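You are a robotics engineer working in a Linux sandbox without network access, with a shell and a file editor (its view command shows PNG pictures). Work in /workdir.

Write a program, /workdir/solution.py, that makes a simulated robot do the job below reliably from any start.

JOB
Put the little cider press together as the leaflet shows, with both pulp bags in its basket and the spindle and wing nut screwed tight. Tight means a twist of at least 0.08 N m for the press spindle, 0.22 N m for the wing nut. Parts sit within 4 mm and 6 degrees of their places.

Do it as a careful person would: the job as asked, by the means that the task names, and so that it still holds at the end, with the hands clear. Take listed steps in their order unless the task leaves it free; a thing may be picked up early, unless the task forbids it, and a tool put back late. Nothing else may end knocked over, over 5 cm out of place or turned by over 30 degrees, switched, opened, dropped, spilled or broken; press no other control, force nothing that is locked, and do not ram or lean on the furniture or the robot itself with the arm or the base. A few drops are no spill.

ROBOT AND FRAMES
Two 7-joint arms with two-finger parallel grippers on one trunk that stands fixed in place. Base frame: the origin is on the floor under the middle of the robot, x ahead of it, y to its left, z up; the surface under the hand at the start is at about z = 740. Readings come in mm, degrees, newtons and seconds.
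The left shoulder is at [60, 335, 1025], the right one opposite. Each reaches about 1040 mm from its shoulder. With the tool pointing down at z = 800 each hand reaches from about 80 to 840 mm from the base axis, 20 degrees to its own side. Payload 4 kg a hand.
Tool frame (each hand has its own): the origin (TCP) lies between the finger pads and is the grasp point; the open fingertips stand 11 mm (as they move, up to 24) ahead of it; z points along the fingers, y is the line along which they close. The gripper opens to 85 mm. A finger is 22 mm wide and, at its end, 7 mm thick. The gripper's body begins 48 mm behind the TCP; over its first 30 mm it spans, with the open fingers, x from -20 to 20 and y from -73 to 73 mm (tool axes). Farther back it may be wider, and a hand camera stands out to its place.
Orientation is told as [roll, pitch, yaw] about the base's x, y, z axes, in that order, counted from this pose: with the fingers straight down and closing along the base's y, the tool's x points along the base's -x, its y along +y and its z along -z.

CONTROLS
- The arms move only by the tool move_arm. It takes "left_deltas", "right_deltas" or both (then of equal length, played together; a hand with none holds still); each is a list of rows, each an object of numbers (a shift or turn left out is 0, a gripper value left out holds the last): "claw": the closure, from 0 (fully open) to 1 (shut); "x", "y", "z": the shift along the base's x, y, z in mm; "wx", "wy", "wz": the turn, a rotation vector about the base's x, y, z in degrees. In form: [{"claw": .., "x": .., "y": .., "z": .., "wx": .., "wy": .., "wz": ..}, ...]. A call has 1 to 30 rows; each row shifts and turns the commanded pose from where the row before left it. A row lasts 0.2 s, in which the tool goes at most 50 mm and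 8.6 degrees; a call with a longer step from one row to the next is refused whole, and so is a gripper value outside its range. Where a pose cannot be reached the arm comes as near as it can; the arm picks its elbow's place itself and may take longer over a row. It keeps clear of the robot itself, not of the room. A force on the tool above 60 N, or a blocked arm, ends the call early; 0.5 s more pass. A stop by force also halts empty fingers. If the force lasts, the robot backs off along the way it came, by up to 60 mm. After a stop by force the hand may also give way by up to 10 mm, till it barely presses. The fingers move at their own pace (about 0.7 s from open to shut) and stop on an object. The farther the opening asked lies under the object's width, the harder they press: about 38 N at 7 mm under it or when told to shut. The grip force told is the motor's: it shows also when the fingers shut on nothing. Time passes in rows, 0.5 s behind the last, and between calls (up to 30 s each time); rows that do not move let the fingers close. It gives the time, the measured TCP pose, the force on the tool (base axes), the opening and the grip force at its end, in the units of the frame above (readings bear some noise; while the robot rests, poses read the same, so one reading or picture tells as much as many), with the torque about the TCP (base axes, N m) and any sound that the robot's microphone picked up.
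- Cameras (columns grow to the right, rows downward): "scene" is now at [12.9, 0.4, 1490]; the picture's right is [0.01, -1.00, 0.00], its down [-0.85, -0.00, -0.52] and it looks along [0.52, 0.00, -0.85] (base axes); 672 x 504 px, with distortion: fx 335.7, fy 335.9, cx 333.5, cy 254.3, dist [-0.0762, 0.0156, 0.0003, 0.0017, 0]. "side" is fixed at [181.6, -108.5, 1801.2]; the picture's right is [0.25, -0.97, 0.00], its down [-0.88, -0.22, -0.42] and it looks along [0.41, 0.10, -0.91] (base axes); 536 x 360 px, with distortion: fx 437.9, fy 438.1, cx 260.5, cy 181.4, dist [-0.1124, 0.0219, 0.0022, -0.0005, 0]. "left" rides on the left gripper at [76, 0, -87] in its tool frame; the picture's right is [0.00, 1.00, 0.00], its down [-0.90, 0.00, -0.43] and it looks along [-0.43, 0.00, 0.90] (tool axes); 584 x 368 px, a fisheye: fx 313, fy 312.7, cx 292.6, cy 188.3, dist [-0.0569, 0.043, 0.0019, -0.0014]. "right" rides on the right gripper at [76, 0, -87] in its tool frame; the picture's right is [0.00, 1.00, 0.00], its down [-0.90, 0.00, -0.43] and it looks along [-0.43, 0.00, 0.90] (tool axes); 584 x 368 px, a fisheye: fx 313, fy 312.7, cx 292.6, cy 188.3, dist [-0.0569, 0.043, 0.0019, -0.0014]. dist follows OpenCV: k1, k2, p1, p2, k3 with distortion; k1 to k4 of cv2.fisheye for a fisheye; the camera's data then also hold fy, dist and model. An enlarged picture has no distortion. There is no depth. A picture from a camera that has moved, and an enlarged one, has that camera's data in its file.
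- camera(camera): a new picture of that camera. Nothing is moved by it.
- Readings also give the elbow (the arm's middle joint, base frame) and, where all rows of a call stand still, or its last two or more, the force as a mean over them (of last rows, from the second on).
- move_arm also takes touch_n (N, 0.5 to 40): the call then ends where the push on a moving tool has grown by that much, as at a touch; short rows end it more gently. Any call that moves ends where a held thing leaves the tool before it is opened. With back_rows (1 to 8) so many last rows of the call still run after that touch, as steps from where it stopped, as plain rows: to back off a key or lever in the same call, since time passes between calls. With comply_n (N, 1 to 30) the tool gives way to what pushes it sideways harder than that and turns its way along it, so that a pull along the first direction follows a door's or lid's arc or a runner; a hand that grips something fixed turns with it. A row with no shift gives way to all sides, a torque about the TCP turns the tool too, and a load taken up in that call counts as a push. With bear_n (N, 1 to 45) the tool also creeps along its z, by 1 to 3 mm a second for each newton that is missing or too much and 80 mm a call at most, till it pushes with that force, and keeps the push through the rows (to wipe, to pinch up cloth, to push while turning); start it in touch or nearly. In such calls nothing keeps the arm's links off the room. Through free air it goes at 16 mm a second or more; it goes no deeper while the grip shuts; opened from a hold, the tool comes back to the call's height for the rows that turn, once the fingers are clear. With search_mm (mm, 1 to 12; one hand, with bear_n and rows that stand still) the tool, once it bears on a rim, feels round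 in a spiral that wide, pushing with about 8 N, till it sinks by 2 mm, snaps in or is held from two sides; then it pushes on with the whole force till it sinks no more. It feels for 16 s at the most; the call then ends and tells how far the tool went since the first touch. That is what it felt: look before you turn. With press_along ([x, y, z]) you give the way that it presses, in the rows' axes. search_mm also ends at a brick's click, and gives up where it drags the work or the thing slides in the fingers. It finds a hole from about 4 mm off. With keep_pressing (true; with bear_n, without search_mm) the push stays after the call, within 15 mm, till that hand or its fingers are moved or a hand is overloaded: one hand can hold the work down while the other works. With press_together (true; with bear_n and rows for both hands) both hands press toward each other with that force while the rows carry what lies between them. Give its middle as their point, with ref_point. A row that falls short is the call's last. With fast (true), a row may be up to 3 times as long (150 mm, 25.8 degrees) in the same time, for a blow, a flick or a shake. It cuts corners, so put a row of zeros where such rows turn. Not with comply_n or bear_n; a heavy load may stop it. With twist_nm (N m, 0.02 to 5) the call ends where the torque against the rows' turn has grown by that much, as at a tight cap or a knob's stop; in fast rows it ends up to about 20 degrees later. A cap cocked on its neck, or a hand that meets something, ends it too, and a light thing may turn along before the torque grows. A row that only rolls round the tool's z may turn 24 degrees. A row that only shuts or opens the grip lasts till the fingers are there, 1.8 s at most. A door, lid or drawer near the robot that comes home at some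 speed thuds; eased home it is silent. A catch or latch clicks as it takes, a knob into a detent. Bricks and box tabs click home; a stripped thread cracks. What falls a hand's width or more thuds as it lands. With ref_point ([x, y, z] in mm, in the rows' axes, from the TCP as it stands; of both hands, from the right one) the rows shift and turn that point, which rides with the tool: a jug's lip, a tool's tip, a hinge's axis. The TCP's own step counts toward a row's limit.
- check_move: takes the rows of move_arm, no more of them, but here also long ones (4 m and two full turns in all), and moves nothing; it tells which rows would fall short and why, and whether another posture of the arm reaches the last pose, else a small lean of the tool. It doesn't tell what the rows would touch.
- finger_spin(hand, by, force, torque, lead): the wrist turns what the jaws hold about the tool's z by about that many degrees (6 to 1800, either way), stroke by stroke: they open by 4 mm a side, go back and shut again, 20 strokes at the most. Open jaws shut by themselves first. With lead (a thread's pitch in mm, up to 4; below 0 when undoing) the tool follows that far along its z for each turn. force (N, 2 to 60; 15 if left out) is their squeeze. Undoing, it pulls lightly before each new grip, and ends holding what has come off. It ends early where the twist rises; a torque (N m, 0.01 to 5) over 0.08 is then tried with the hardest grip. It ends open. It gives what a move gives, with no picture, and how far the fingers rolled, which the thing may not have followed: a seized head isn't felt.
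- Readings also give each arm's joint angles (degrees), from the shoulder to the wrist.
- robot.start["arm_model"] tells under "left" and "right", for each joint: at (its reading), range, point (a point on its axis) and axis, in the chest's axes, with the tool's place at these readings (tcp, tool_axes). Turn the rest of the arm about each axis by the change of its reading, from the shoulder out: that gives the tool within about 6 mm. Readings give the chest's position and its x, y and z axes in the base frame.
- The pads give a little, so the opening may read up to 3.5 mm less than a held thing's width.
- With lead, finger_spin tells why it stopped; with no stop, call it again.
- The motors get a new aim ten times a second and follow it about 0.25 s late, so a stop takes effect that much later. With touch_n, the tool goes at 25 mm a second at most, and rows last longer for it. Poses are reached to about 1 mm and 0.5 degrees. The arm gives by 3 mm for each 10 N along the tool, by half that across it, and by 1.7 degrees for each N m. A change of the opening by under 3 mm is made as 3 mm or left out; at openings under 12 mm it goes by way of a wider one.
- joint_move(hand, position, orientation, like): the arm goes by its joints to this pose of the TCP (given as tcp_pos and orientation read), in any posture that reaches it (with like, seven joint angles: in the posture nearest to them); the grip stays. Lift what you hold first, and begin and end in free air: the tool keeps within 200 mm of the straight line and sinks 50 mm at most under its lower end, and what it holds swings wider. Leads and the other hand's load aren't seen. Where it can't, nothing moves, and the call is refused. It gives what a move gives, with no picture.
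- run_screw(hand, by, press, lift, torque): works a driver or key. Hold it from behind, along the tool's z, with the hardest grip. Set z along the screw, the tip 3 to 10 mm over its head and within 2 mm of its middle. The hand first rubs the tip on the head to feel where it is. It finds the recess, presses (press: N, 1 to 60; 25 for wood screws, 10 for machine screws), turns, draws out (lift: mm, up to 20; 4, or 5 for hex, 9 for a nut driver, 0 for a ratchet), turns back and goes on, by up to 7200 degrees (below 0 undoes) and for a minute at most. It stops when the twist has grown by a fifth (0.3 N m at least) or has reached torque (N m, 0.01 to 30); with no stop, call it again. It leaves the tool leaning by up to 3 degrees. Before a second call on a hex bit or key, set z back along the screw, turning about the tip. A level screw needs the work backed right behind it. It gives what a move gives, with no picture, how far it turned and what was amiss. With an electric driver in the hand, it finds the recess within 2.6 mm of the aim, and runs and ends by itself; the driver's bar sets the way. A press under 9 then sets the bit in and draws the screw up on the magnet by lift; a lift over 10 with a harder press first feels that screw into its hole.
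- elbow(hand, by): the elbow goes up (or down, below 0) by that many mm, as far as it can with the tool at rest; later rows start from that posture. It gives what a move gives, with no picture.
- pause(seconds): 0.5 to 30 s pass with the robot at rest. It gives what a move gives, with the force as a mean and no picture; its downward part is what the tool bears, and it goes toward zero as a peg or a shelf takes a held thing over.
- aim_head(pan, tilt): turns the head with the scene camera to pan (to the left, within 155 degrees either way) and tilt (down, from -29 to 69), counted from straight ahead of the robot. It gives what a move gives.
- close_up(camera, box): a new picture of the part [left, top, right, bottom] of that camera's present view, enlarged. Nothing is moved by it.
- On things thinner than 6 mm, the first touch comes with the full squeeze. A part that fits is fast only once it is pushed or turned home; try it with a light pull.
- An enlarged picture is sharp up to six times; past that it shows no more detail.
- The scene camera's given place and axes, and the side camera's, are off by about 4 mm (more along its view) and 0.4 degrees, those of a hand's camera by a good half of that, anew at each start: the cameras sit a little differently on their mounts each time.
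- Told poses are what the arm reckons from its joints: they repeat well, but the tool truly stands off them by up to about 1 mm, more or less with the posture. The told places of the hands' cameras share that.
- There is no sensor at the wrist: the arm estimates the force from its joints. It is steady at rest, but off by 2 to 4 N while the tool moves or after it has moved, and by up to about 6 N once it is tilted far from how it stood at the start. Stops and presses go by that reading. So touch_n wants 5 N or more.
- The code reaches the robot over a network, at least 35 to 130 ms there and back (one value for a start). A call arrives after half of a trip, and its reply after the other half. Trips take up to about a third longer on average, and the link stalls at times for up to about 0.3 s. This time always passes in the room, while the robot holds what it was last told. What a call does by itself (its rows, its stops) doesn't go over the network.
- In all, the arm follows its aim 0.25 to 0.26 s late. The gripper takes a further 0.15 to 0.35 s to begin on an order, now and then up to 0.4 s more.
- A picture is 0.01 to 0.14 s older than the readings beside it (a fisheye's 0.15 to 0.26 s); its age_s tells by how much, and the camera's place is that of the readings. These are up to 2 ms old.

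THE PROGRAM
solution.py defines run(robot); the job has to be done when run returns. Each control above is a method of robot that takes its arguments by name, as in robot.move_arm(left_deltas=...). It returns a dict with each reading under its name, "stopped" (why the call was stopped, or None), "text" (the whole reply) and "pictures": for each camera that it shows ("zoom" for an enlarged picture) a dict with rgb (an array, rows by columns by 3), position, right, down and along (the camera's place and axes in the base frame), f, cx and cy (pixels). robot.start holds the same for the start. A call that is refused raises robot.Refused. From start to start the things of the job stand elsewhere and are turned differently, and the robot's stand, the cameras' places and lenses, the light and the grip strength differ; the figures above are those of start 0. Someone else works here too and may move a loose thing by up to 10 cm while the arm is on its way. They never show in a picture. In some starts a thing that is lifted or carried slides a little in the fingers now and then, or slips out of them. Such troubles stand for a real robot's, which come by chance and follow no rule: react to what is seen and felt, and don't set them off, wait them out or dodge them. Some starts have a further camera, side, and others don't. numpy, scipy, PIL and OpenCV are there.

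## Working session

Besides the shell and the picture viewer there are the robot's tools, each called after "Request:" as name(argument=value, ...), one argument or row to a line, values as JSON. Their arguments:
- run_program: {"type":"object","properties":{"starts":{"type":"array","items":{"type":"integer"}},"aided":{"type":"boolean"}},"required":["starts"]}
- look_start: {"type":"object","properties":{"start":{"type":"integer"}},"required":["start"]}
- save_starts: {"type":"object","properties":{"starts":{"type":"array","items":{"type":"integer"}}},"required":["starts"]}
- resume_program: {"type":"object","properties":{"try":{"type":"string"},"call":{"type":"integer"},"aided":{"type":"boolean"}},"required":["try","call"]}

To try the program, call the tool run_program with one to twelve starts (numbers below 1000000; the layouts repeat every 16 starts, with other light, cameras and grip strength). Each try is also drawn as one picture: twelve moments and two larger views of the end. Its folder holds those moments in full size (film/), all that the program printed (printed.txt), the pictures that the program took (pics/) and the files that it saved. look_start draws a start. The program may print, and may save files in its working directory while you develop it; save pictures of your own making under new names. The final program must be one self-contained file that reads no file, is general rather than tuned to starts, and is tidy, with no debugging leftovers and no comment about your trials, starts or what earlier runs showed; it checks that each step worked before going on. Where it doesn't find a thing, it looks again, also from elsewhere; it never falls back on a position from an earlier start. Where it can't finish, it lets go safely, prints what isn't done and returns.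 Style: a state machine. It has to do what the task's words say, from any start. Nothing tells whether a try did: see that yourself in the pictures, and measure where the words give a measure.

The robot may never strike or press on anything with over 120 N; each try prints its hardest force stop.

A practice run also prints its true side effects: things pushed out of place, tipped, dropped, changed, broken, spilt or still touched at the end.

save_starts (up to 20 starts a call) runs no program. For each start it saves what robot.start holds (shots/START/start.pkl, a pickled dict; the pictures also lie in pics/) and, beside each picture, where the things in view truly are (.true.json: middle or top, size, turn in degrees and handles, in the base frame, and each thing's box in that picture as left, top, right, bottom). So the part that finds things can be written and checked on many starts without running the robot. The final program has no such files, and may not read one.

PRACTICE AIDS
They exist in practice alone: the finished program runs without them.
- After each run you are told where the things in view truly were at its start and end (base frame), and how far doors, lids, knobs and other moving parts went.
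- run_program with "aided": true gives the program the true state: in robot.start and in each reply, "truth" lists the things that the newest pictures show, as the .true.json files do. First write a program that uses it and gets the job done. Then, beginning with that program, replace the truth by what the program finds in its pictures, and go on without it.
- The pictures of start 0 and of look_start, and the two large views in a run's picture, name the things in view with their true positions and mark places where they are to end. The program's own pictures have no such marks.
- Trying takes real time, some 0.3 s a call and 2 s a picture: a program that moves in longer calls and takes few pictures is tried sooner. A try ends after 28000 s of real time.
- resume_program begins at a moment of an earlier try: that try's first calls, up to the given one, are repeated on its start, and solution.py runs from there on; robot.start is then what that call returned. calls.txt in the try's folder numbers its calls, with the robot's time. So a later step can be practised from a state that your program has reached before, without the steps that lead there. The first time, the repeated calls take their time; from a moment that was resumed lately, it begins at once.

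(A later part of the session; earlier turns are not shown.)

View /tmp/a.png

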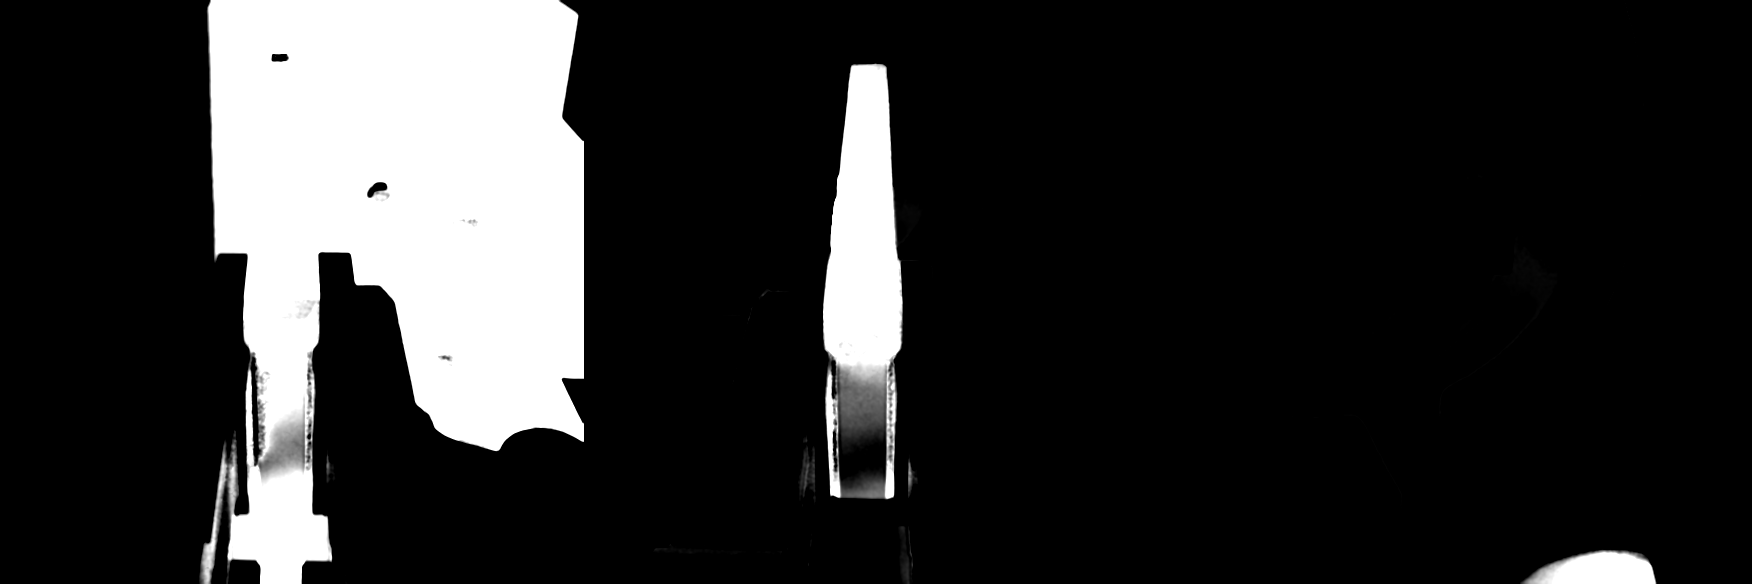

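```bash
cd /workdir && wc -l src/*.py dev/*.py && cat src/a_geom.py src/b_vision.py
```

```text
   217 src/a_geom.py
   207 src/b_vision.py
   186 src/c_parts.py
   243 src/d_arm.py
   170 src/e_search.py
   225 src/f_bench.py
   485 src/g_job.py
   112 dev/base.py
    41 dev/dbg.py
    23 dev/e1.py
     8 dev/e10.py
     8 dev/e11.py
    38 dev/e2.py
    15 dev/e3.py
    29 dev/e4.py
    38 dev/e5.py
    40 dev/e6.py
    12 dev/e7.py
    10 dev/e8.py
     8 dev/e9.py
    72 dev/fake.py
    32 dev/gen.py
     8 dev/m.py
    22 dev/rect.py
    13 dev/res.py
    33 dev/t1.py
    26 dev/t2.py
    13 dev/t3.py
     5 dev/t4.py
    16 dev/t5.py
    15 dev/t6.py
    11 dev/t7.py
    11 dev/t8.py
    43 dev/vis.py
   114 dev/wrap.py
  2549 total
"""Puts the little cider press together as its leaflet shows.

Lengths are in mm, angles in degrees, forces in N. Places are in the robot's base frame.
"""
import copy
import enum
import functools
import itertools
from dataclasses import dataclass

import cv2
import numpy as np
from scipy.optimize import least_squares
from scipy.spatial.transform import Rotation

# ---------------------------------------------------------------- geometry

UP = np.array([0.0, 0.0, 1.0])


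def vec(*values):
    return np.array(values, float)


def norm(v):
    return float(np.linalg.norm(v))


def unit(v):
    v = np.asarray(v, float)
    return v / np.maximum(np.linalg.norm(v, axis=-1, keepdims=True), 1e-9)


def turn(rotation_vector):
    return Rotation.from_rotvec(rotation_vector, degrees=True).as_matrix()


def turn_vector(matrix):
    return Rotation.from_matrix(matrix).as_rotvec(degrees=True)


def turn_z(angle):
    c, s = np.cos(np.radians(angle)), np.sin(np.radians(angle))
    return np.array([[c, -s, 0], [s, c, 0], [0, 0, 1]])


def heading(angle):
    return turn_z(angle)[:, 0]


def bearing(v):
    return float(np.degrees(np.arctan2(v[1], v[0])))


def wrap(angle, period=360):
    return (angle + period / 2) % period - period / 2


def angle_between(a, b):
    return float(np.degrees(np.arccos(np.clip(unit(a) @ unit(b), -1, 1))))


def flat(v):
    return vec(v[0], v[1], 0)


def swing(a, b):
    """The shortest rotation, as a vector, that takes direction a to direction b."""
    return unit(np.cross(a, b)) * angle_between(a, b)


def ramp(x, zero_at, one_at):
    return np.clip((x - zero_at) / (one_at - zero_at), 0, 1)


class Pose:
    """A rigid frame: origin p and axes R."""

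    def __init__(self, p=(0, 0, 0), R=np.eye(3)):
        self.p, self.R = np.array(p, float), np.array(R, float)

    @staticmethod
    def at(x=0, y=0, z=0, yaw=0):
        return Pose((x, y, z), turn_z(yaw))

    def __mul__(self, other):
        return Pose(self(other.p), self.R @ other.R)

    def __call__(self, points):
        return np.asarray(points, float) @ self.R.T + self.p

    def inverse(self):
        return Pose(-self.p @ self.R, self.R.T)

    def shifted(self, by):
        return Pose(self.p + by, self.R)

    def nudged(self, step):
        """Shifted by step[:3] and turned about its origin by step[3:], both in its own axes."""
        return self * Pose(step[:3], turn(step[3:]))

    def turned_about(self, point, rotation_vector):
        rotation = turn(rotation_vector)
        return Pose(point + rotation @ (self.p - point), rotation @ self.R)

    @property
    def yaw(self):
        return bearing(turn(swing(self.R[:, 2], UP)) @ self.R[:, 0])

    @property
    def tilt(self):
        return angle_between(self.R[:, 2], UP)


def rectangle(x0, x1, y0, y1):
    return np.array([[x0, y0], [x1, y0], [x1, y1], [x0, y1]], float)


def arc(radius, start, end, count):
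    a = np.radians(np.linspace(start, end, count))
    return radius * np.c_[np.cos(a), np.sin(a)]


def circle(radius, count=48):
    return arc(radius, 0, 360, count + 1)[:-1]


def turned(outline, angle):
    return outline @ turn_z(angle)[:2, :2].T


class Prism:
    """A convex outline drawn out from z0 to z1; a hole or a bare line hides nothing."""

    def __init__(self, outline, z0, z1, step=3.0, hole=False, solid=True, foot=True):
        self.outline, self.z0, self.z1 = np.array(outline, float), z0, z1
        self.solid, self.foot, self.step = solid and not hole, foot and not hole, step
        sides = np.roll(self.outline, -1, 0) - self.outline
        lengths = np.linalg.norm(sides, axis=1)
        self.normals = unit(sides[:, ::-1] * [1, -1]) * (-1 if hole else 1)
        ends = np.cumsum(lengths)
        along = np.arange(step / 2, ends[-1], step)
        self.side = np.searchsorted(ends, along)
        share = 1 - (ends[self.side] - along) / lengths[self.side]
        self.rim = self.outline[self.side] + sides[self.side] * share[:, None]
        self.planes = np.vstack([np.c_[self.normals, np.zeros(len(sides)), (self.normals * self.outline).sum(1)],
                                 [0, 0, 1, z1], [0, 0, -1, -z0]])
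        self.corners = np.vstack([np.c_[self.outline, np.full(len(sides), z)] for z in (z0, z1)])

    def contour(self, eye):
        """Rows of point, tangent and outward direction along the outline that the eye sees."""
        faces = ((eye[:2] - self.outline) * self.normals).sum(1) > 0
        rows = []
        for z, up in [(self.z1, 1)] + [(self.z0, -1)] * self.foot:
            use = faces[self.side] != (up * (eye[2] - z) > 0)
            n, one = self.normals[self.side[use]], np.ones(use.sum())
            rows.append(np.c_[self.rim[use], z * one, -n[:, 1], n[:, 0], 0 * one, n, up * one])
        if self.foot:
            z = np.arange(self.z0 + self.step, self.z1 - self.step / 2, self.step)
            for i in np.flatnonzero(faces != np.roll(faces, 1)):
                row = np.tile(np.r_[self.outline[i], 0, UP, self.normals[i] + self.normals[i - 1], 0], (len(z), 1))
                row[:, 2] = z
                rows.append(row)
        return np.vstack(rows)

    def hides(self, points, eye, margin=-0.4):
        depth = points @ self.planes[:, :3].T - self.planes[:, 3] - margin
        rate = (eye - points) @ self.planes[:, :3].T
        t = -depth / np.where(np.abs(rate) < 1e-9, 1e-9, rate)
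        return np.where(rate < 0, t, 0).max(1).clip(0) < np.where(rate >= 0, t, 1).min(1).clip(None, 1)

    def distance(self, points):
        """Roughly how far the points lie outside."""
        depth = points @ self.planes[:, :3].T - self.planes[:, 3]
        return np.hypot(depth[:, :-2].max(1).clip(0), depth[:, -2:].max(1).clip(0))


def skin(prisms, step):
    """Points on the surface of the prisms, about a step apart."""
    points = []
    for prism in prisms:
        rim = Prism(prism.outline, 0, 1, step).rim
        rim = np.vstack([rim, prism.outline]) if len(prism.outline) < 8 else rim
        low, high = prism.outline.min(0), prism.outline.max(0)
        cap = np.mgrid[low[0] + step:high[0]:step, low[1] + step:high[1]:step].reshape(2, -1).T
        cap = cap[prism.distance(np.c_[cap, np.full(len(cap), prism.z0)]) == 0]
        levels = np.linspace(prism.z0, prism.z1, 2 + int((prism.z1 - prism.z0) / step))
        points += [np.c_[rim, np.full(len(rim), z)] for z in levels]
        points += [np.c_[cap, np.full(len(cap), z)] for z in (prism.z0, prism.z1)]
    return np.vstack(points)


def around(point, radius, rise=0.0):
    """Points that span a drum about a point."""
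    ring = np.c_[circle(radius, 8), np.zeros(8)] + point
    return np.vstack([ring, ring + UP * rise])


def hidden(bodies, points, eye, margin=-0.4):
    """Which points lie behind one of the bodies, each a pair of prisms and pose."""
    mask = np.zeros(len(points), bool)
    for prisms, pose in bodies:
        back = pose.inverse()
        local, local_eye = back(points), back(eye)
        for prism in prisms:
            if prism.solid:
                mask |= prism.hides(local, local_eye, margin)
    return mask


def contour(prisms, pose, eye):
    """The visible outline of a shape in its own frame: points, tangents, outward directions."""
    local_eye = pose.inverse()(eye)
    rows = np.vstack([prism.contour(local_eye) for prism in prisms])
    rows = rows[~hidden([(prisms, Pose())], rows[:, :3], local_eye)]
    return rows[:, :3], rows[:, 3:6], rows[:, 6:]


# ---------------------------------------------------------------- pictures

NO_MOUNT_ERROR = np.zeros(6)


class View:
    """A picture with its camera. The frame's axes are the picture's right, down and depth."""

    def __init__(self, picture, mount=NO_MOUNT_ERROR, screens=()):
        axes = np.array([picture["right"], picture["down"], picture["along"]], float).T
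        self.told = Pose(picture["position"], Rotation.from_matrix(axes).as_matrix())
        self.frame = self.told.nudged(mount)
        self.focal = vec(picture["f"], picture.get("fy", picture["f"]))
        self.middle = vec(picture["cx"], picture["cy"])
        self.model, self.dist = picture.get("model"), picture.get("dist")
        self.rgb = np.asarray(picture["rgb"])
        self.size = vec(self.rgb.shape[1], self.rgb.shape[0])
        self.screens = list(screens)
        self.cache = {}

    @property
    def eye(self):
        return self.frame.p

    def project(self, points, frame=None):
        frame = frame or self.frame
        local = (np.asarray(points, float) - frame.p) @ frame.R
        xy = local[..., :2] / np.maximum(local[..., 2:], 1e-3)
        r = np.linalg.norm(xy, axis=-1, keepdims=True) + 1e-9
        if self.model == "fisheye":
            a = np.arctan(r)
            xy = xy / r * a * (1 + sum(k * a ** (2 * i + 2) for i, k in enumerate(self.dist)))
        elif self.model:
            k1, k2, p1, p2, k3 = self.dist
            x, y, r = xy[..., :1], xy[..., 1:], r.clip(0, 1.8)
            xy = xy * (1 + k1 * r ** 2 + k2 * r ** 4 + k3 * r ** 6) + np.concatenate(
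                [2 * p1 * x * y + p2 * (r * r + 2 * x * x), p1 * (r * r + 2 * y * y) + 2 * p2 * x * y], -1)
        return xy * self.focal + self.middle

    def on_level(self, pixels, z):
        """Where the rays of an enlarged picture's pixels meet the height z."""
        xy = (np.asarray(pixels, float) - self.middle) / self.focal
        rays = np.concatenate([xy, np.ones_like(xy[..., :1])], -1) @ self.frame.R.T
        return self.eye + rays * ((z - self.eye[2]) / rays[..., 2:])

    def pixels_per_mm(self, point):
        return self.focal[0] / max((point - self.eye) @ self.frame.R[:, 2], 1)

    def inside(self, pixels, margin=2):
        return ((pixels >= margin) & (pixels <= self.size - 1 - margin)).all(-1)

    def shows(self, points):
        return self.inside(self.project(points)) & ~hidden(self.screens, points, self.eye, 1.5)

    def tones(self):
        """Lightness, warmth and redness, on a scale that shade and exposure only shift."""
        if "tones" not in self.cache:
            smooth = cv2.GaussianBlur(self.rgb.astype(np.float32), (0, 0), 1.0)
            r, g, b = np.moveaxis(np.log(smooth + 12), 2, 0)
            self.cache["tones"] = np.dstack([0.4 * r + 0.45 * g + 0.15 * b, r - b, r - g])
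        return self.cache["tones"]

    def colours(self):
        """The three tones, counted from those of the grey table."""
        if "colours" not in self.cache:
            tones = self.tones()[::4, ::4].reshape(-1, 3)
            tones = tones[tones[:, 0] > np.percentile(tones[:, 0], 85) - 0.7]
            grey = tones[tones[:, 1] < np.percentile(tones[:, 1], 15) + 0.1]
            self.cache["colours"] = np.moveaxis(self.tones() - np.median(grey, 0), 2, 0)
        return self.cache["colours"]

    def clutter(self, spots, radius):
        """How sharp the edges are that the picture shows within a radius of each spot."""
        if "edges" not in self.cache:
            slopes = np.gradient(cv2.GaussianBlur(self.tones(), (0, 0), 1.5), axis=(0, 1))
            self.cache["edges"] = cv2.dilate(np.linalg.norm(np.dstack(slopes), axis=2), np.ones((11, 11)))
        disc = np.vstack([np.c_[circle(share * radius, 20), np.zeros(20)] for share in (0.2, 0.4, 0.6, 0.8, 1)])
        return sample(self.cache["edges"], self.project(spots[:, None] + disc)).max(1)

    def reduced(self, factor):
        """The same enlarged picture with fewer pixels."""
        view = copy.copy(self)
        view.rgb = cv2.resize(self.rgb, None, fx=factor, fy=factor, interpolation=cv2.INTER_AREA)
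        view.focal, view.middle = self.focal * factor, (self.middle + 0.5) * factor - 0.5
        view.size, view.cache = vec(*view.rgb.shape[1::-1]), {}
        return view

    def silhouette(self, prisms, pose, corner=(0, 0), size=None):
        """The pixels that a shape covers, in the whole picture or in a part of it."""
        mask = np.zeros(np.array(self.size if size is None else size, int)[::-1], np.uint8)
        for prism in prisms:
            pixels = (self.project(pose(prism.corners)) - corner).clip(-9000, 9000)
            cv2.fillConvexPoly(mask, cv2.convexHull(np.round(pixels * 8).astype(np.int32)), 1, shift=3)
        return mask


def sample(image, pixels):
    """The image's values at an array of pixels whose last axis holds column and row."""
    points = pixels.reshape(-1, 2).astype(np.float32)
    padded = np.zeros((-(-max(len(points), 1) // 1024) * 1024, 2), np.float32)
    padded[:len(points)] = points
    values = cv2.remap(image, padded.reshape(-1, 1024, 2), None, cv2.INTER_LINEAR, borderMode=cv2.BORDER_REPLICATE)
    return values.reshape(len(padded), -1)[:len(points)].reshape(pixels.shape[:-1] + image.shape[2:])


def edge_normals(view, pose, points, tangents, outward):
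    """The pixels of outline points and the directions out of the shape there."""
    pixels = view.project(pose(points))
    normals = unit((view.project(pose(points + tangents)) - pixels)[:, ::-1] * [1, -1])
    side = ((view.project(pose(points + 0.5 * outward)) - pixels) * normals).sum(1)
    return pixels, normals * np.where(side < 0, -1, 1)[:, None]


def edge_strength(slope, contrast):
    """How much a change of tones on the way out of a shape looks like its edge."""
    if contrast is None:
        return np.linalg.norm(slope * vec(1, 1.3, 1.3), axis=-1)
    return (-slope @ contrast).clip(0)


class Edges:
    """The edges that a view shows near the outline of a shape, within reach mm."""

    def __init__(self, view, prisms, pose, reach, contrast=None, floor=0.012):
        points, tangents, outward = contour(prisms, pose, view.eye)
        self.count = len(points)
        use = view.shows(pose(points))
        points, tangents, outward = points[use], tangents[use], outward[use]
        self.view, self.in_view = view, len(points)
        self.scale = view.pixels_per_mm(pose(points.mean(0)) if len(points) else pose.p)
        pixels, normals = edge_normals(view, pose, points, tangents, outward)
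        span = max(reach * self.scale, 2.0)
        offsets = np.arange(-np.ceil(span) - 1, np.ceil(span) + 1.1, 0.5)
        lines = pixels[:, None] + normals[:, None] * offsets[:, None]
        beside = normals[:, None, ::-1] * [1, -1]
        profile = sum(sample(view.tones(), lines + k * beside) for k in (-3, -1.5, 0, 1.5, 3)) / 5
        strength = edge_strength(np.gradient(profile, 0.5, axis=1), contrast)
        before, here, after = strength[:, :-2], strength[:, 1:-1], strength[:, 2:]
        peaks = (here >= before) & (here > after) & (here > floor)
        best = (peaks * np.sqrt(here) * np.exp(-0.7 * (offsets[1:-1] / span) ** 2)).argmax(1)
        rows = np.arange(len(points))
        a, b, c, found = before[rows, best], here[rows, best], after[rows, best], peaks[rows, best]
        shift = offsets[best + 1] + 0.25 * (a - c) / np.minimum(a - 2 * b + c, -1e-9)
        self.points, self.normals = points[found], normals[found]
        self.pixels = (pixels + normals * shift[:, None])[found]
        self.weights = np.sqrt(np.minimum(b[found] / (4 * floor), 1))

    def misses(self, pose, frame=None):
        """How far the shape's outline lies beside the edges, in mm."""
        return ((self.view.project(pose(self.points), frame) - self.pixels) * self.normals).sum(1) / self.scale


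def solve(misses, spreads, softness):
    """The step that makes the misses small. A spread is how far that part of the step may well go."""
    spreads = np.asarray(spreads, float)
    free = np.flatnonzero(spreads > 0)

    def whole(x):
        step = np.zeros(len(spreads))
        step[free] = x
        return step

    def cost(x):
        m = misses(whole(x)) / softness
        return np.r_[np.sign(m) * np.sqrt(np.log1p(m * m)), x / spreads[free]]

    return whole(least_squares(cost, np.zeros(len(free)), diff_step=None, x_scale=spreads[free], max_nfev=12).x)


ON_LEVEL = (20, 20, 0, 0, 0, 20)


def fit(views, prisms, pose, spreads=ON_LEVEL, reaches=(5, 3, 1.5, 0.8), contrast=None, pivot=None):
    """Lays a shape's outline on the edges in the views. Gives the pose and the share of it that is met.

    The spreads count in the pivot's frame, which is level and lies at the shape's origin unless given.
    """
    pivot = pivot or Pose(pose.p)
    local = pivot.inverse() * pose
    for reach in reaches:
        found = [Edges(view, prisms, pose, reach, contrast) for view in views]
        if sum(len(edges.points) for edges in found) < 8:
            return pose, 0.0
        step = solve(lambda s: np.concatenate([e.misses(pivot.nudged(s) * local) * e.weights for e in found]),
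                     spreads, reach / 3)
        pose = pivot.nudged(step) * local
    met = sum((e.weights * (np.abs(e.misses(pose)) < max(0.7, 1.3 / e.scale))).sum() for e in found)
    return pose, float(met / max(sum(e.in_view for e in found), 0.25 * sum(e.count for e in found)))


def best(fits):
    return max(fits, key=lambda result: result[1])


def mosaic(tiles):
    """One picture from enlarged pictures that a resting camera took."""
    f = min(tile["f"] for tile in tiles)
    scaled = [cv2.resize(np.asarray(t["rgb"]), None, fx=f / t["f"], fy=f / t["f"], interpolation=cv2.INTER_AREA)
              for t in tiles]
    corners = np.array([np.round(0.5 - (vec(t["cx"], t["cy"]) + 0.5) * f / t["f"]) for t in tiles], int)
    low = corners.min(0)
    width, height = (corners + [image.shape[1::-1] for image in scaled]).max(0) - low
    rgb = np.zeros((height, width, 3), np.uint8)
    for (x, y), image in zip(corners - low, scaled):
        rgb[y:y + image.shape[0], x:x + image.shape[1]] = image
    return dict(tiles[0], rgb=rgb, f=f, fy=f, cx=-low[0], cy=-low[1])
```

```bash
cd /workdir && cat src/c_parts.py src/d_arm.py
```

```text
# ---------------------------------------------------------------- the parts, each in its own frame with z = 0 at its foot

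TOOL_DOWN = np.diag([-1.0, 1.0, -1.0])
SOCKET_RADIUS = 55.3
SOCKET_BEARINGS = [22.5 + 45 * k for k in range(8)]
PAN_FLOOR, PAN_TOP, HOOP_TOP, SPINDLE_TOP = 36.0, 54.0, 157.0, 204.5
SPINDLE_LENGTH = 182.0
ALL_ROUND = tuple(range(0, 360, 30))
RED = vec(1, 0, 0.5)


def fingertip(opening):
    """How far the fingertips stand ahead of the TCP."""
    return float(np.interp(opening, [12, 25, 42, 64, 85], [24, 23.6, 22, 17.7, 11]))


@dataclass(frozen=True)
class Grip:
    """Where the fingertips meet a part, the hand's yaw there, and the part's width between the pads."""
    tip: tuple
    yaw: float
    width: float
    gap: float = 8.0

    @property
    def opening(self):
        return self.width + 2 * self.gap

    @property
    def tool(self):
        """The tool in the part's frame."""
        return Pose(self.tip + UP * fingertip(self.width), turn_z(self.yaw) @ TOOL_DOWN)

    def centred(self, hold):
        """A part's pose in the tool's frame once the pads have squared it up."""
        tip = hold(self.tip)
        return hold.turned_about(tip, swing(hold.R @ heading(self.yaw + 90), vec(0, 1, 0))).shifted(vec(0, -tip[1], 0))


def both_ways(tip, yaw, width, gap=8.0):
    return [Grip(tip, yaw + half_turn, width, gap) for half_turn in (0, 180)]


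class Kind:
    """A sort of thing.

    shape is its outline and bulk the room it takes; paint tells how much a colour is like its own; it looks the
    same after a turn by period (0: it is round); grips serve to put it into the press, spare grips only to move it.
    """

    def __init__(self, name, shape, paint, period, bulk=None, grips=(), spare_grips=(), lift=15.0, rest=Pose()):
        self.name, self.shape, self.paint, self.period, self.rest = name, shape, paint, period, rest
        self.grips, self.spare_grips, self.lift = list(grips), list(spare_grips), lift
        self.bulk = bulk or [prism for prism in shape if prism.solid]
        self.corners = np.vstack([prism.corners for prism in self.bulk])
        self.middle = (self.corners.min(0) + self.corners.max(0)) / 2
        self.radius = float(np.linalg.norm(self.corners - self.middle, axis=1).max())
        self.skin = skin(self.bulk, 7)

    @property
    def turns(self):
        return tuple(range(0, 360, self.period)) if self.period else ALL_ROUND


def red_paint(light, warm, red):
    return ramp(red - 0.5 * warm, 0.12, 0.28)


def wood_paint(light, warm, red):
    return ramp(warm, 0.2, 0.4) * ramp(red - 0.5 * warm, 0.08, 0.02)


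def pale_paint(light, warm, red):
    return ramp(warm, 0.08, 0.2) * ramp(warm, 0.85, 0.65) * ramp(red - 0.5 * warm, 0.02, -0.03)


def walnut_paint(light, warm, red):
    return ramp(warm, 0.1, 0.22) * ramp(red - 0.5 * warm, -0.05, -0.01) * ramp(red - 0.5 * warm, 0.25, 0.15)


def brass_paint(light, warm, red):
    return ramp(warm, 0.35, 0.7) * ramp(red - 0.5 * warm, -0.02, -0.1)


def iron_paint(light, warm, red):
    return ramp(light, -0.35, -0.65) * ramp(warm, 0.3, 0.15)


SOCKETS = [Prism(turned(wall, angle), PAN_FLOOR, PAN_TOP, 2.5, foot=False) for angle in SOCKET_BEARINGS for wall in (
    rectangle(60.7, 64.0, -20.2, 20.2), rectangle(46.6, 49.9, -17.2, 17.2),
    rectangle(49.9, 60.7, 17.6, 20.2), rectangle(49.9, 60.7, -20.2, -17.6))]
RIM = [Prism(circle(94, 96), 28, 52, 4, solid=False)]
SPOUT = Prism(rectangle(-17, 17, -118, -93), 30, 46)
RACK_SLOTS = [Pose.at(x, y, 6) for x in (27.5, -27.5) for y in (-75, -25, 25, 75)]
IN_HOLDER = Pose.at(z=4)

PAN = Kind("pan", RIM + [SPOUT], red_paint, 360, bulk=[Prism(circle(94, 24), 24, PAN_TOP), SPOUT])
LEAFLET = Kind("leaflet", [Prism([[0, 0], [170, 0], [158, 278]], -215, 215, 6)], None, 360,
               rest=Pose(R=turn([90, 0, 0])))
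RACK = Kind("rack", [Prism(rectangle(-50, 50, -105, 105), 0, 26, 4)], wood_paint, 180)
HOLDER = Kind("spindle holder", [Prism(rectangle(-22, 22, -22, 22), 0, 40)], wood_paint, 90)
STAVE = Kind("stave", [Prism(rectangle(-5, 5, -17, 17), 0, 116, 2), Prism(rectangle(-3, 3, -17, 17), 0, 118, 2)],
             wood_paint, 180, grips=both_ways((0, 0, 88), 90, 10, 7), lift=28)
HOOP = Kind("hoop", [Prism(circle(67.5, 72), 0, 18.5, 4, solid=False), Prism(circle(53.5, 72), 15, 18.5, 4, hole=True)],
            iron_paint, 0,
            bulk=[Prism(turned(np.vstack([arc(67.5, -10, 10, 3), arc(53.5, 10, -10, 2)]), angle), 0, 18.5)
                  for angle in range(0, 360, 20)],
            grips=[grip for angle in ALL_ROUND
                   for grip in both_ways((*(60.5 * heading(angle))[:2], 7.5), angle + 90, 13.5)])
SPINDLE = Kind("spindle", [Prism(circle(7, 24), 13.5, SPINDLE_LENGTH - 2, 2), Prism(circle(5, 24), 3, SPINDLE_LENGTH, 2)],
               None, 0, grips=[Grip((0, 0, SPINDLE_LENGTH - 32), angle, 14, 10) for angle in ALL_ROUND], lift=42)
BAG = Kind("pulp bag", [Prism(np.vstack([arc(43.6, -69.6, 69.6, 13) - [26.5, 0], [[-17, 34.5], [-17, -34.5]]]), 4, 101.7)],
           pale_paint, 360,
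           bulk=[Prism(np.vstack([arc(44.5, -70, 70, 9) - [26.8, 0], [[-17.7, 35], [-17.7, -35]]]), 0, 104)],
           grips=both_ways((-1, -23, 90), 90, 33, 10), spare_grips=both_ways((0, 0, 78), 90, 35, 12))
BOARD = Kind("board", [Prism(arc(47.6, -88.8, 88.8, 25), 0, 12), Prism(rectangle(15.5, 45.5, -6, 6), 12, 27, 2)],
             pale_paint, 360, grips=both_ways((31, 0, 14), 0, 12))
BLOCK = Kind("block", [Prism(rectangle(-28, 28, -11, 11), 0, 24, 2)], walnut_paint, 180,
             grips=both_ways((0, 0, 9), 90, 56, 7), spare_grips=both_ways((0, 0, 6), 0, 22, 10))
WASHER = Kind("washer", [Prism(circle(28), 0, 8, 2.5, solid=False), Prism(circle(7.5, 24), 4, 7, 2, hole=True)], None, 0,
              bulk=[Prism(circle(28, 16), 0, 8)], grips=[Grip((0, 0, 1.8), angle, 56) for angle in ALL_ROUND])
NUT = Kind("wing nut", [Prism(circle(16, 36), 0, 24, 2), Prism(circle(7.2, 24), 12, 24, 2, hole=True)] + [
    Prism(turned(rectangle(inner, outer, -4.2, 4.2), angle), low, high, 2) for angle in (0, 180)
    for inner, outer, low, high in ((15, 27, 4, 27), (27, 39, 8, 32), (39, 50, 14, 34.5))],
    brass_paint, 180, grips=both_ways((0, 0, 6), 0, 32, 9))


def stocked_rack(slots):
    """The rack as it looks with staves in these slots."""
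    staves = [Prism(rectangle(-5, 5, -17, 17) + slot.p[:2], 26, 123) for slot in slots]
    return Kind("rack", RACK.shape + staves, wood_paint, 180 if len(slots) == len(RACK_SLOTS) else 360)


@dataclass(eq=False)
class Seat:
    """A part's place in the pan's frame.

    The part waits at hover above it, which it nears from the side if aside is given, and is let go at release.
    """
    kind: Kind
    pose: Pose
    hover: float
    release: float = 0.0
    aside: tuple = (0, 0, 0)


def leaflet_steps():
    """The seats in the leaflet's order; those of one step may be filled in any order."""
    return [
        [Seat(STAVE, Pose.at(yaw=angle) * Pose.at(SOCKET_RADIUS, 0, PAN_FLOOR), 22) for angle in SOCKET_BEARINGS],
        [Seat(HOOP, Pose.at(z=HOOP_TOP - 18.5), 22, release=8)],
        [Seat(SPINDLE, Pose.at(z=SPINDLE_TOP - SPINDLE_LENGTH), 36, release=11)],
        [Seat(BAG, Pose.at(27 * s, 0, PAN_FLOOR, 90 - 90 * s), 126, release=32.5, aside=(16 * s, 0, 0)) for s in (1, -1)],
        [Seat(BOARD, Pose.at(0.6 * s, 0, 140, 90 - 90 * s), 22, aside=(16 * s, 0, 0)) for s in (1, -1)],
        [Seat(BLOCK, Pose.at(0, 21.5 * s, 152), 20, aside=(0, 16 * s, 0)) for s in (1, -1)],
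        [Seat(WASHER, Pose.at(z=176), 33)],
        [Seat(NUT, Pose.at(z=184), 25, release=17)]]


class Thing:
    """A thing at its place. With a carrier (the rack, the holder, the pan or a hand) it moves as that does."""

    def __init__(self, kind, pose, carrier=None):
        self.kind, self.seat = kind, None
        self.put(pose, carrier)

    def put(self, pose, carrier=None):
        self.carrier, self.local = carrier, carrier.pose.inverse() * pose if carrier else pose

    @property
    def pose(self):
        return self.carrier.pose * self.local if self.carrier else self.local

    @property
    def middle(self):
        return self.pose(self.kind.middle)

    @property
    def corners(self):
        return self.pose(self.kind.corners)

    @property
    def body(self):
        return self.kind.bulk, self.pose

# ---------------------------------------------------------------- the arms

CAMERA = Pose((75.6, 0, -86.5), np.array([[0, 1, 0], [-0.9027, 0, -0.4302], [-0.4302, 0, 0.9027]]).T)
WRIST_TO_TCP = 309.5
UPPER_ARM, FOREARM = 420.8, 314.4
LONGEST_REACH = 724.0
FULLY_OPEN = 85.0


class Trouble(Exception):
    """A step did not go as planned."""


class Lost(Trouble):
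    """The held part has left the fingers."""


def finger_prisms(opening):
    """Fingers and palm in the tool's frame."""
    inner, tip = opening / 2, fingertip(opening)
    pieces = [(11, inner, inner + 8, tip - 20, tip), (11, inner, inner + 11, tip - 38, tip - 20),
              (15, inner + 1, inner + 25, tip - 52, tip - 35), (19, 0.5 * inner + 6, 50 + 0.5 * inner, -80, tip - 52)]
    return [Prism(rectangle(-x, x, *sorted((s * y0, s * y1))), z0, z1, 10) for s in (1, -1)
            for x, y0, y1, z0, z1 in pieces] + [Prism(rectangle(-20, 20, -35, 35), -80, -48, 10)]


@functools.cache
def hand_skin(opening):
    """Points all over fingers, palm, camera and wrist, in the tool's frame."""
    hull = [Prism(rectangle(-62, 105, -24, 24), -115, -74), Prism(circle(45, 12), -300, -80),
            Prism(rectangle(0, 86, -47, 47), -166, -134)]
    return np.vstack([skin(finger_prisms(opening), 8), skin(hull, 13)])


class Stance:
    """A place of the tool: its TCP, its yaw counted through whole turns, and its lean as a level rotation vector."""

    def __init__(self, p, yaw, lean=(0, 0, 0)):
        self.p, self.yaw, self.lean = np.array(p, float), float(yaw), np.array(lean, float)

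    @staticmethod
    def of(pose, near_yaw):
        lean = swing(-UP, pose.R[:, 2])
        yaw = bearing(turn(-lean) @ -pose.R[:, 0])
        return Stance(pose.p, near_yaw + wrap(yaw - near_yaw), lean)

    @property
    def pose(self):
        return Pose(self.p, turn(self.lean) @ turn_z(self.yaw) @ TOOL_DOWN)

    def shifted(self, by):
        return Stance(self.p + by, self.yaw, self.lean)

    def at_height(self, z):
        return self.shifted(UP * (z - self.p[2]))

    def angle_to(self, other):
        return float(np.hypot(other.yaw - self.yaw, norm(other.lean - self.lean)))

    def toward(self, other, share):
        return Stance(self.p + (other.p - self.p) * share, self.yaw + (other.yaw - self.yaw) * share,
                      self.lean + (other.lean - self.lean) * share)

    def steps(self, other, length, angle):
        count = max(1, int(np.ceil(max(norm(other.p - self.p) / length, self.angle_to(other) / angle))))
        return [self.toward(other, (i + 1) / count) for i in range(count)]


def row_between(a, b):
    step = np.r_[b.p - a.p, turn_vector(b.pose.R @ a.pose.R.T)]
    return dict(zip(("x", "y", "z", "wx", "wy", "wz"), map(float, step)))


class Link:
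    """The robot with its latest readings."""

    def __init__(self, robot):
        self.robot, self.readings = robot, dict(robot.start)

    def call(self, name, **arguments):
        try:
            reply = getattr(self.robot, name)(**arguments)
        except self.robot.Refused as refusal:
            raise Trouble(f"{name} was refused: {refusal}") from refusal
        self.readings.update(reply)
        return reply

    def enlarge(self, camera, whole, pixels):
        """An enlarged picture that holds these pixels of the camera's whole present view."""
        low, high = pixels.min(0).clip(0, whole.size - 30), pixels.max(0).clip(30, whole.size)
        box = np.r_[np.floor(low), np.ceil(np.maximum(high, low + 30))]
        return self.call("close_up", camera=camera, box=[int(b) for b in box])["pictures"]["zoom"]


class Arm:
    def __init__(self, link, name):
        self.link, self.name, self.side = link, name, 1 if name == "left" else -1
        self.shoulder = vec(60, 335 * self.side, 1025)
        self.lens = link.robot.start["pictures"][name]
        self.mount = np.zeros(6)
        self.bias = np.zeros(3)
        self.load = self.grip = None
        self.home = Stance((320, 450 * self.side, 1060), 60 * self.side)
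        self.goal = self.stance

    def reading(self, name):
        return np.array(self.link.readings[f"{self.name}_{name}"], float)

    @property
    def opening(self):
        return float(self.reading("opening"))

    @property
    def pose(self):
        """The tool's measured pose, as the latest picture's camera data would tell it."""
        axes = Rotation.from_euler("xyz", self.reading("orientation"), degrees=True).as_matrix()
        return Pose(self.reading("tcp_pos") + self.bias, axes @ TOOL_DOWN)

    @property
    def stance(self):
        pose = self.pose
        forearm = bearing(self.wrist(pose) - self.reading("elbow"))
        return Stance.of(pose, forearm + self.side * (180 - self.reading("joint angles")[6]))

    @staticmethod
    def wrist(pose):
        return pose.p - WRIST_TO_TCP * pose.R[:, 2]

    def roll(self, stance):
        """How far the hand is rolled from the stop of its last joint."""
        return self.side * (stance.yaw - bearing(self.wrist(stance.pose) - self.shoulder))

    def stance_for(self, pose):
        return Stance.of(pose, bearing(self.wrist(pose) - self.shoulder) + 175 * self.side)

    def stretch(self, stance):
        return norm(self.wrist(stance.pose) - self.shoulder)

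    def reaches(self, stance, spare=0.0):
        """Whether the arm gets there, with so many mm of stretch and degrees of roll to spare."""
        pose = stance.pose
        span = self.wrist(pose) - self.shoulder
        length = norm(span)
        if not 260 < length < LONGEST_REACH - spare or not 8 + spare < self.roll(stance) < 338 - spare:
            return False
        bend = np.degrees(np.arccos((length ** 2 + FOREARM ** 2 - UPPER_ARM ** 2) / (2 * length * FOREARM)))
        forearm = turn(unit(np.cross(UP, span)) * bend) @ span
        return angle_between(forearm, pose.R[:, 2]) < 112

    def eased(self, stance, spare=1.0):
        """The stance, leaned toward the shoulder about the fingertips or the load's foot until it is within reach."""
        pivot = stance.pose(self.load.local.p if self.load else vec(0, 0, 22))
        for _ in range(4):
            excess = self.stretch(stance) - (LONGEST_REACH - spare)
            if excess < 0.2:
                break
            axis = unit(np.cross(UP, self.shoulder - pivot))
            angle = np.degrees(excess / norm(self.wrist(stance.pose) - pivot))
            stance = Stance.of(stance.pose.turned_about(pivot, axis * angle), stance.yaw)
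        roll = self.roll(stance)
        return Stance(stance.p, stance.yaw + self.side * (np.clip(roll, 9, 337) - roll), stance.lean)

    def outline(self, opening):
        """Points all over the hand and its load, in the tool's frame."""
        points = hand_skin(round(opening))
        return np.vstack([points, self.load.local(self.load.kind.skin)]) if self.load else points

    def play(self, rows, **options):
        """Sends rows. Gives whether they all ran."""
        for first in range(0, len(rows), 30):
            reply = self.link.call("move_arm", **{f"{self.name}_deltas": rows[first:first + 30]}, **options)
            if reply["stopped"] or options.get("bear_n"):
                self.goal = self.stance
            self.check_load()
            if reply["stopped"]:
                return False
        return True

    def check_load(self):
        if self.load and self.opening < self.grip.width - 4.5:
            raise Lost(f"the {self.load.kind.name} has left the fingers")

    def rows(self, path, pace):
        rows, here = [], self.goal
        for stance in path:
            for step in here.steps(stance, pace, 8.0):
                rows.append(row_between(here, step))
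                here = step
        self.goal = here
        return rows

    def move(self, *path):
        """Goes through free air along the stances."""
        measured = self.stance
        if norm(measured.p - self.goal.p) > 1.5 or measured.angle_to(self.goal) > 0.7:
            self.goal = measured
        if not self.play(self.rows(path, 40) + [{"x": 0.0}]):
            raise Trouble(f"the {self.name} arm was stopped: {self.link.readings['stopped']}")
        if norm(self.pose.p - self.goal.p) > 15 or self.stance.angle_to(self.goal) > 5:
            self.goal = self.stance
            raise Trouble(f"the {self.name} arm fell short")

    def settle(self, stance, within=0.4):
        """Goes to a nearby stance and takes out what the play in the joints leaves."""
        for _ in range(4):
            measured = self.stance
            off = norm(measured.p - stance.p)
            if off < within and measured.angle_to(stance) < 0.35:
                break
            self.goal = measured
            self.play(self.rows([measured.toward(stance, 1 if off > 1.5 else 0.65)], 15) + [{"x": 0.0}])
        self.goal = stance

    def feel(self, *path, force=8.0, pace=4.5):
        """Goes slowly along the stances. Gives whether it got there without a touch."""
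        return self.play(self.rows(path, pace), touch_n=force)

    def bear(self, force, rows=3, **options):
        self.play([{"x": 0.0}] * rows, bear_n=force, **options)

    @staticmethod
    def closure(opening):
        return float(np.interp(opening, [0, 12.4, 25.2, 42.4, 64.3, 85.2], [1, 0.85, 0.7, 0.5, 0.25, 0]))

    def set_opening(self, opening):
        self.play([{"claw": self.closure(opening)}])

    def look(self, points, screens=()):
        """An enlarged picture of the points from the hand's camera."""
        frame = self.pose * CAMERA
        whole = View(dict(self.lens, position=frame.p, right=frame.R[:, 0], down=frame.R[:, 1], along=frame.R[:, 2]))
        view = View(self.link.enlarge(self.name, whole, whole.project(points)), self.mount, screens)
        view.tool = view.told * CAMERA.inverse()
        view.screens.append((finger_prisms(self.opening), view.tool))
        shift = view.tool.p - self.pose.p
        self.bias, self.goal = self.bias + shift, self.goal.shifted(shift)
        return view

    def facing(self, point, distance, roll):
        """The stance in which the camera looks at a point."""
        stance = Stance((0, 0, 0), bearing(point - self.shoulder) + self.side * roll)
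        return self.eased(stance.shifted(point - (stance.pose * CAMERA)(vec(0, 0, distance))))
```

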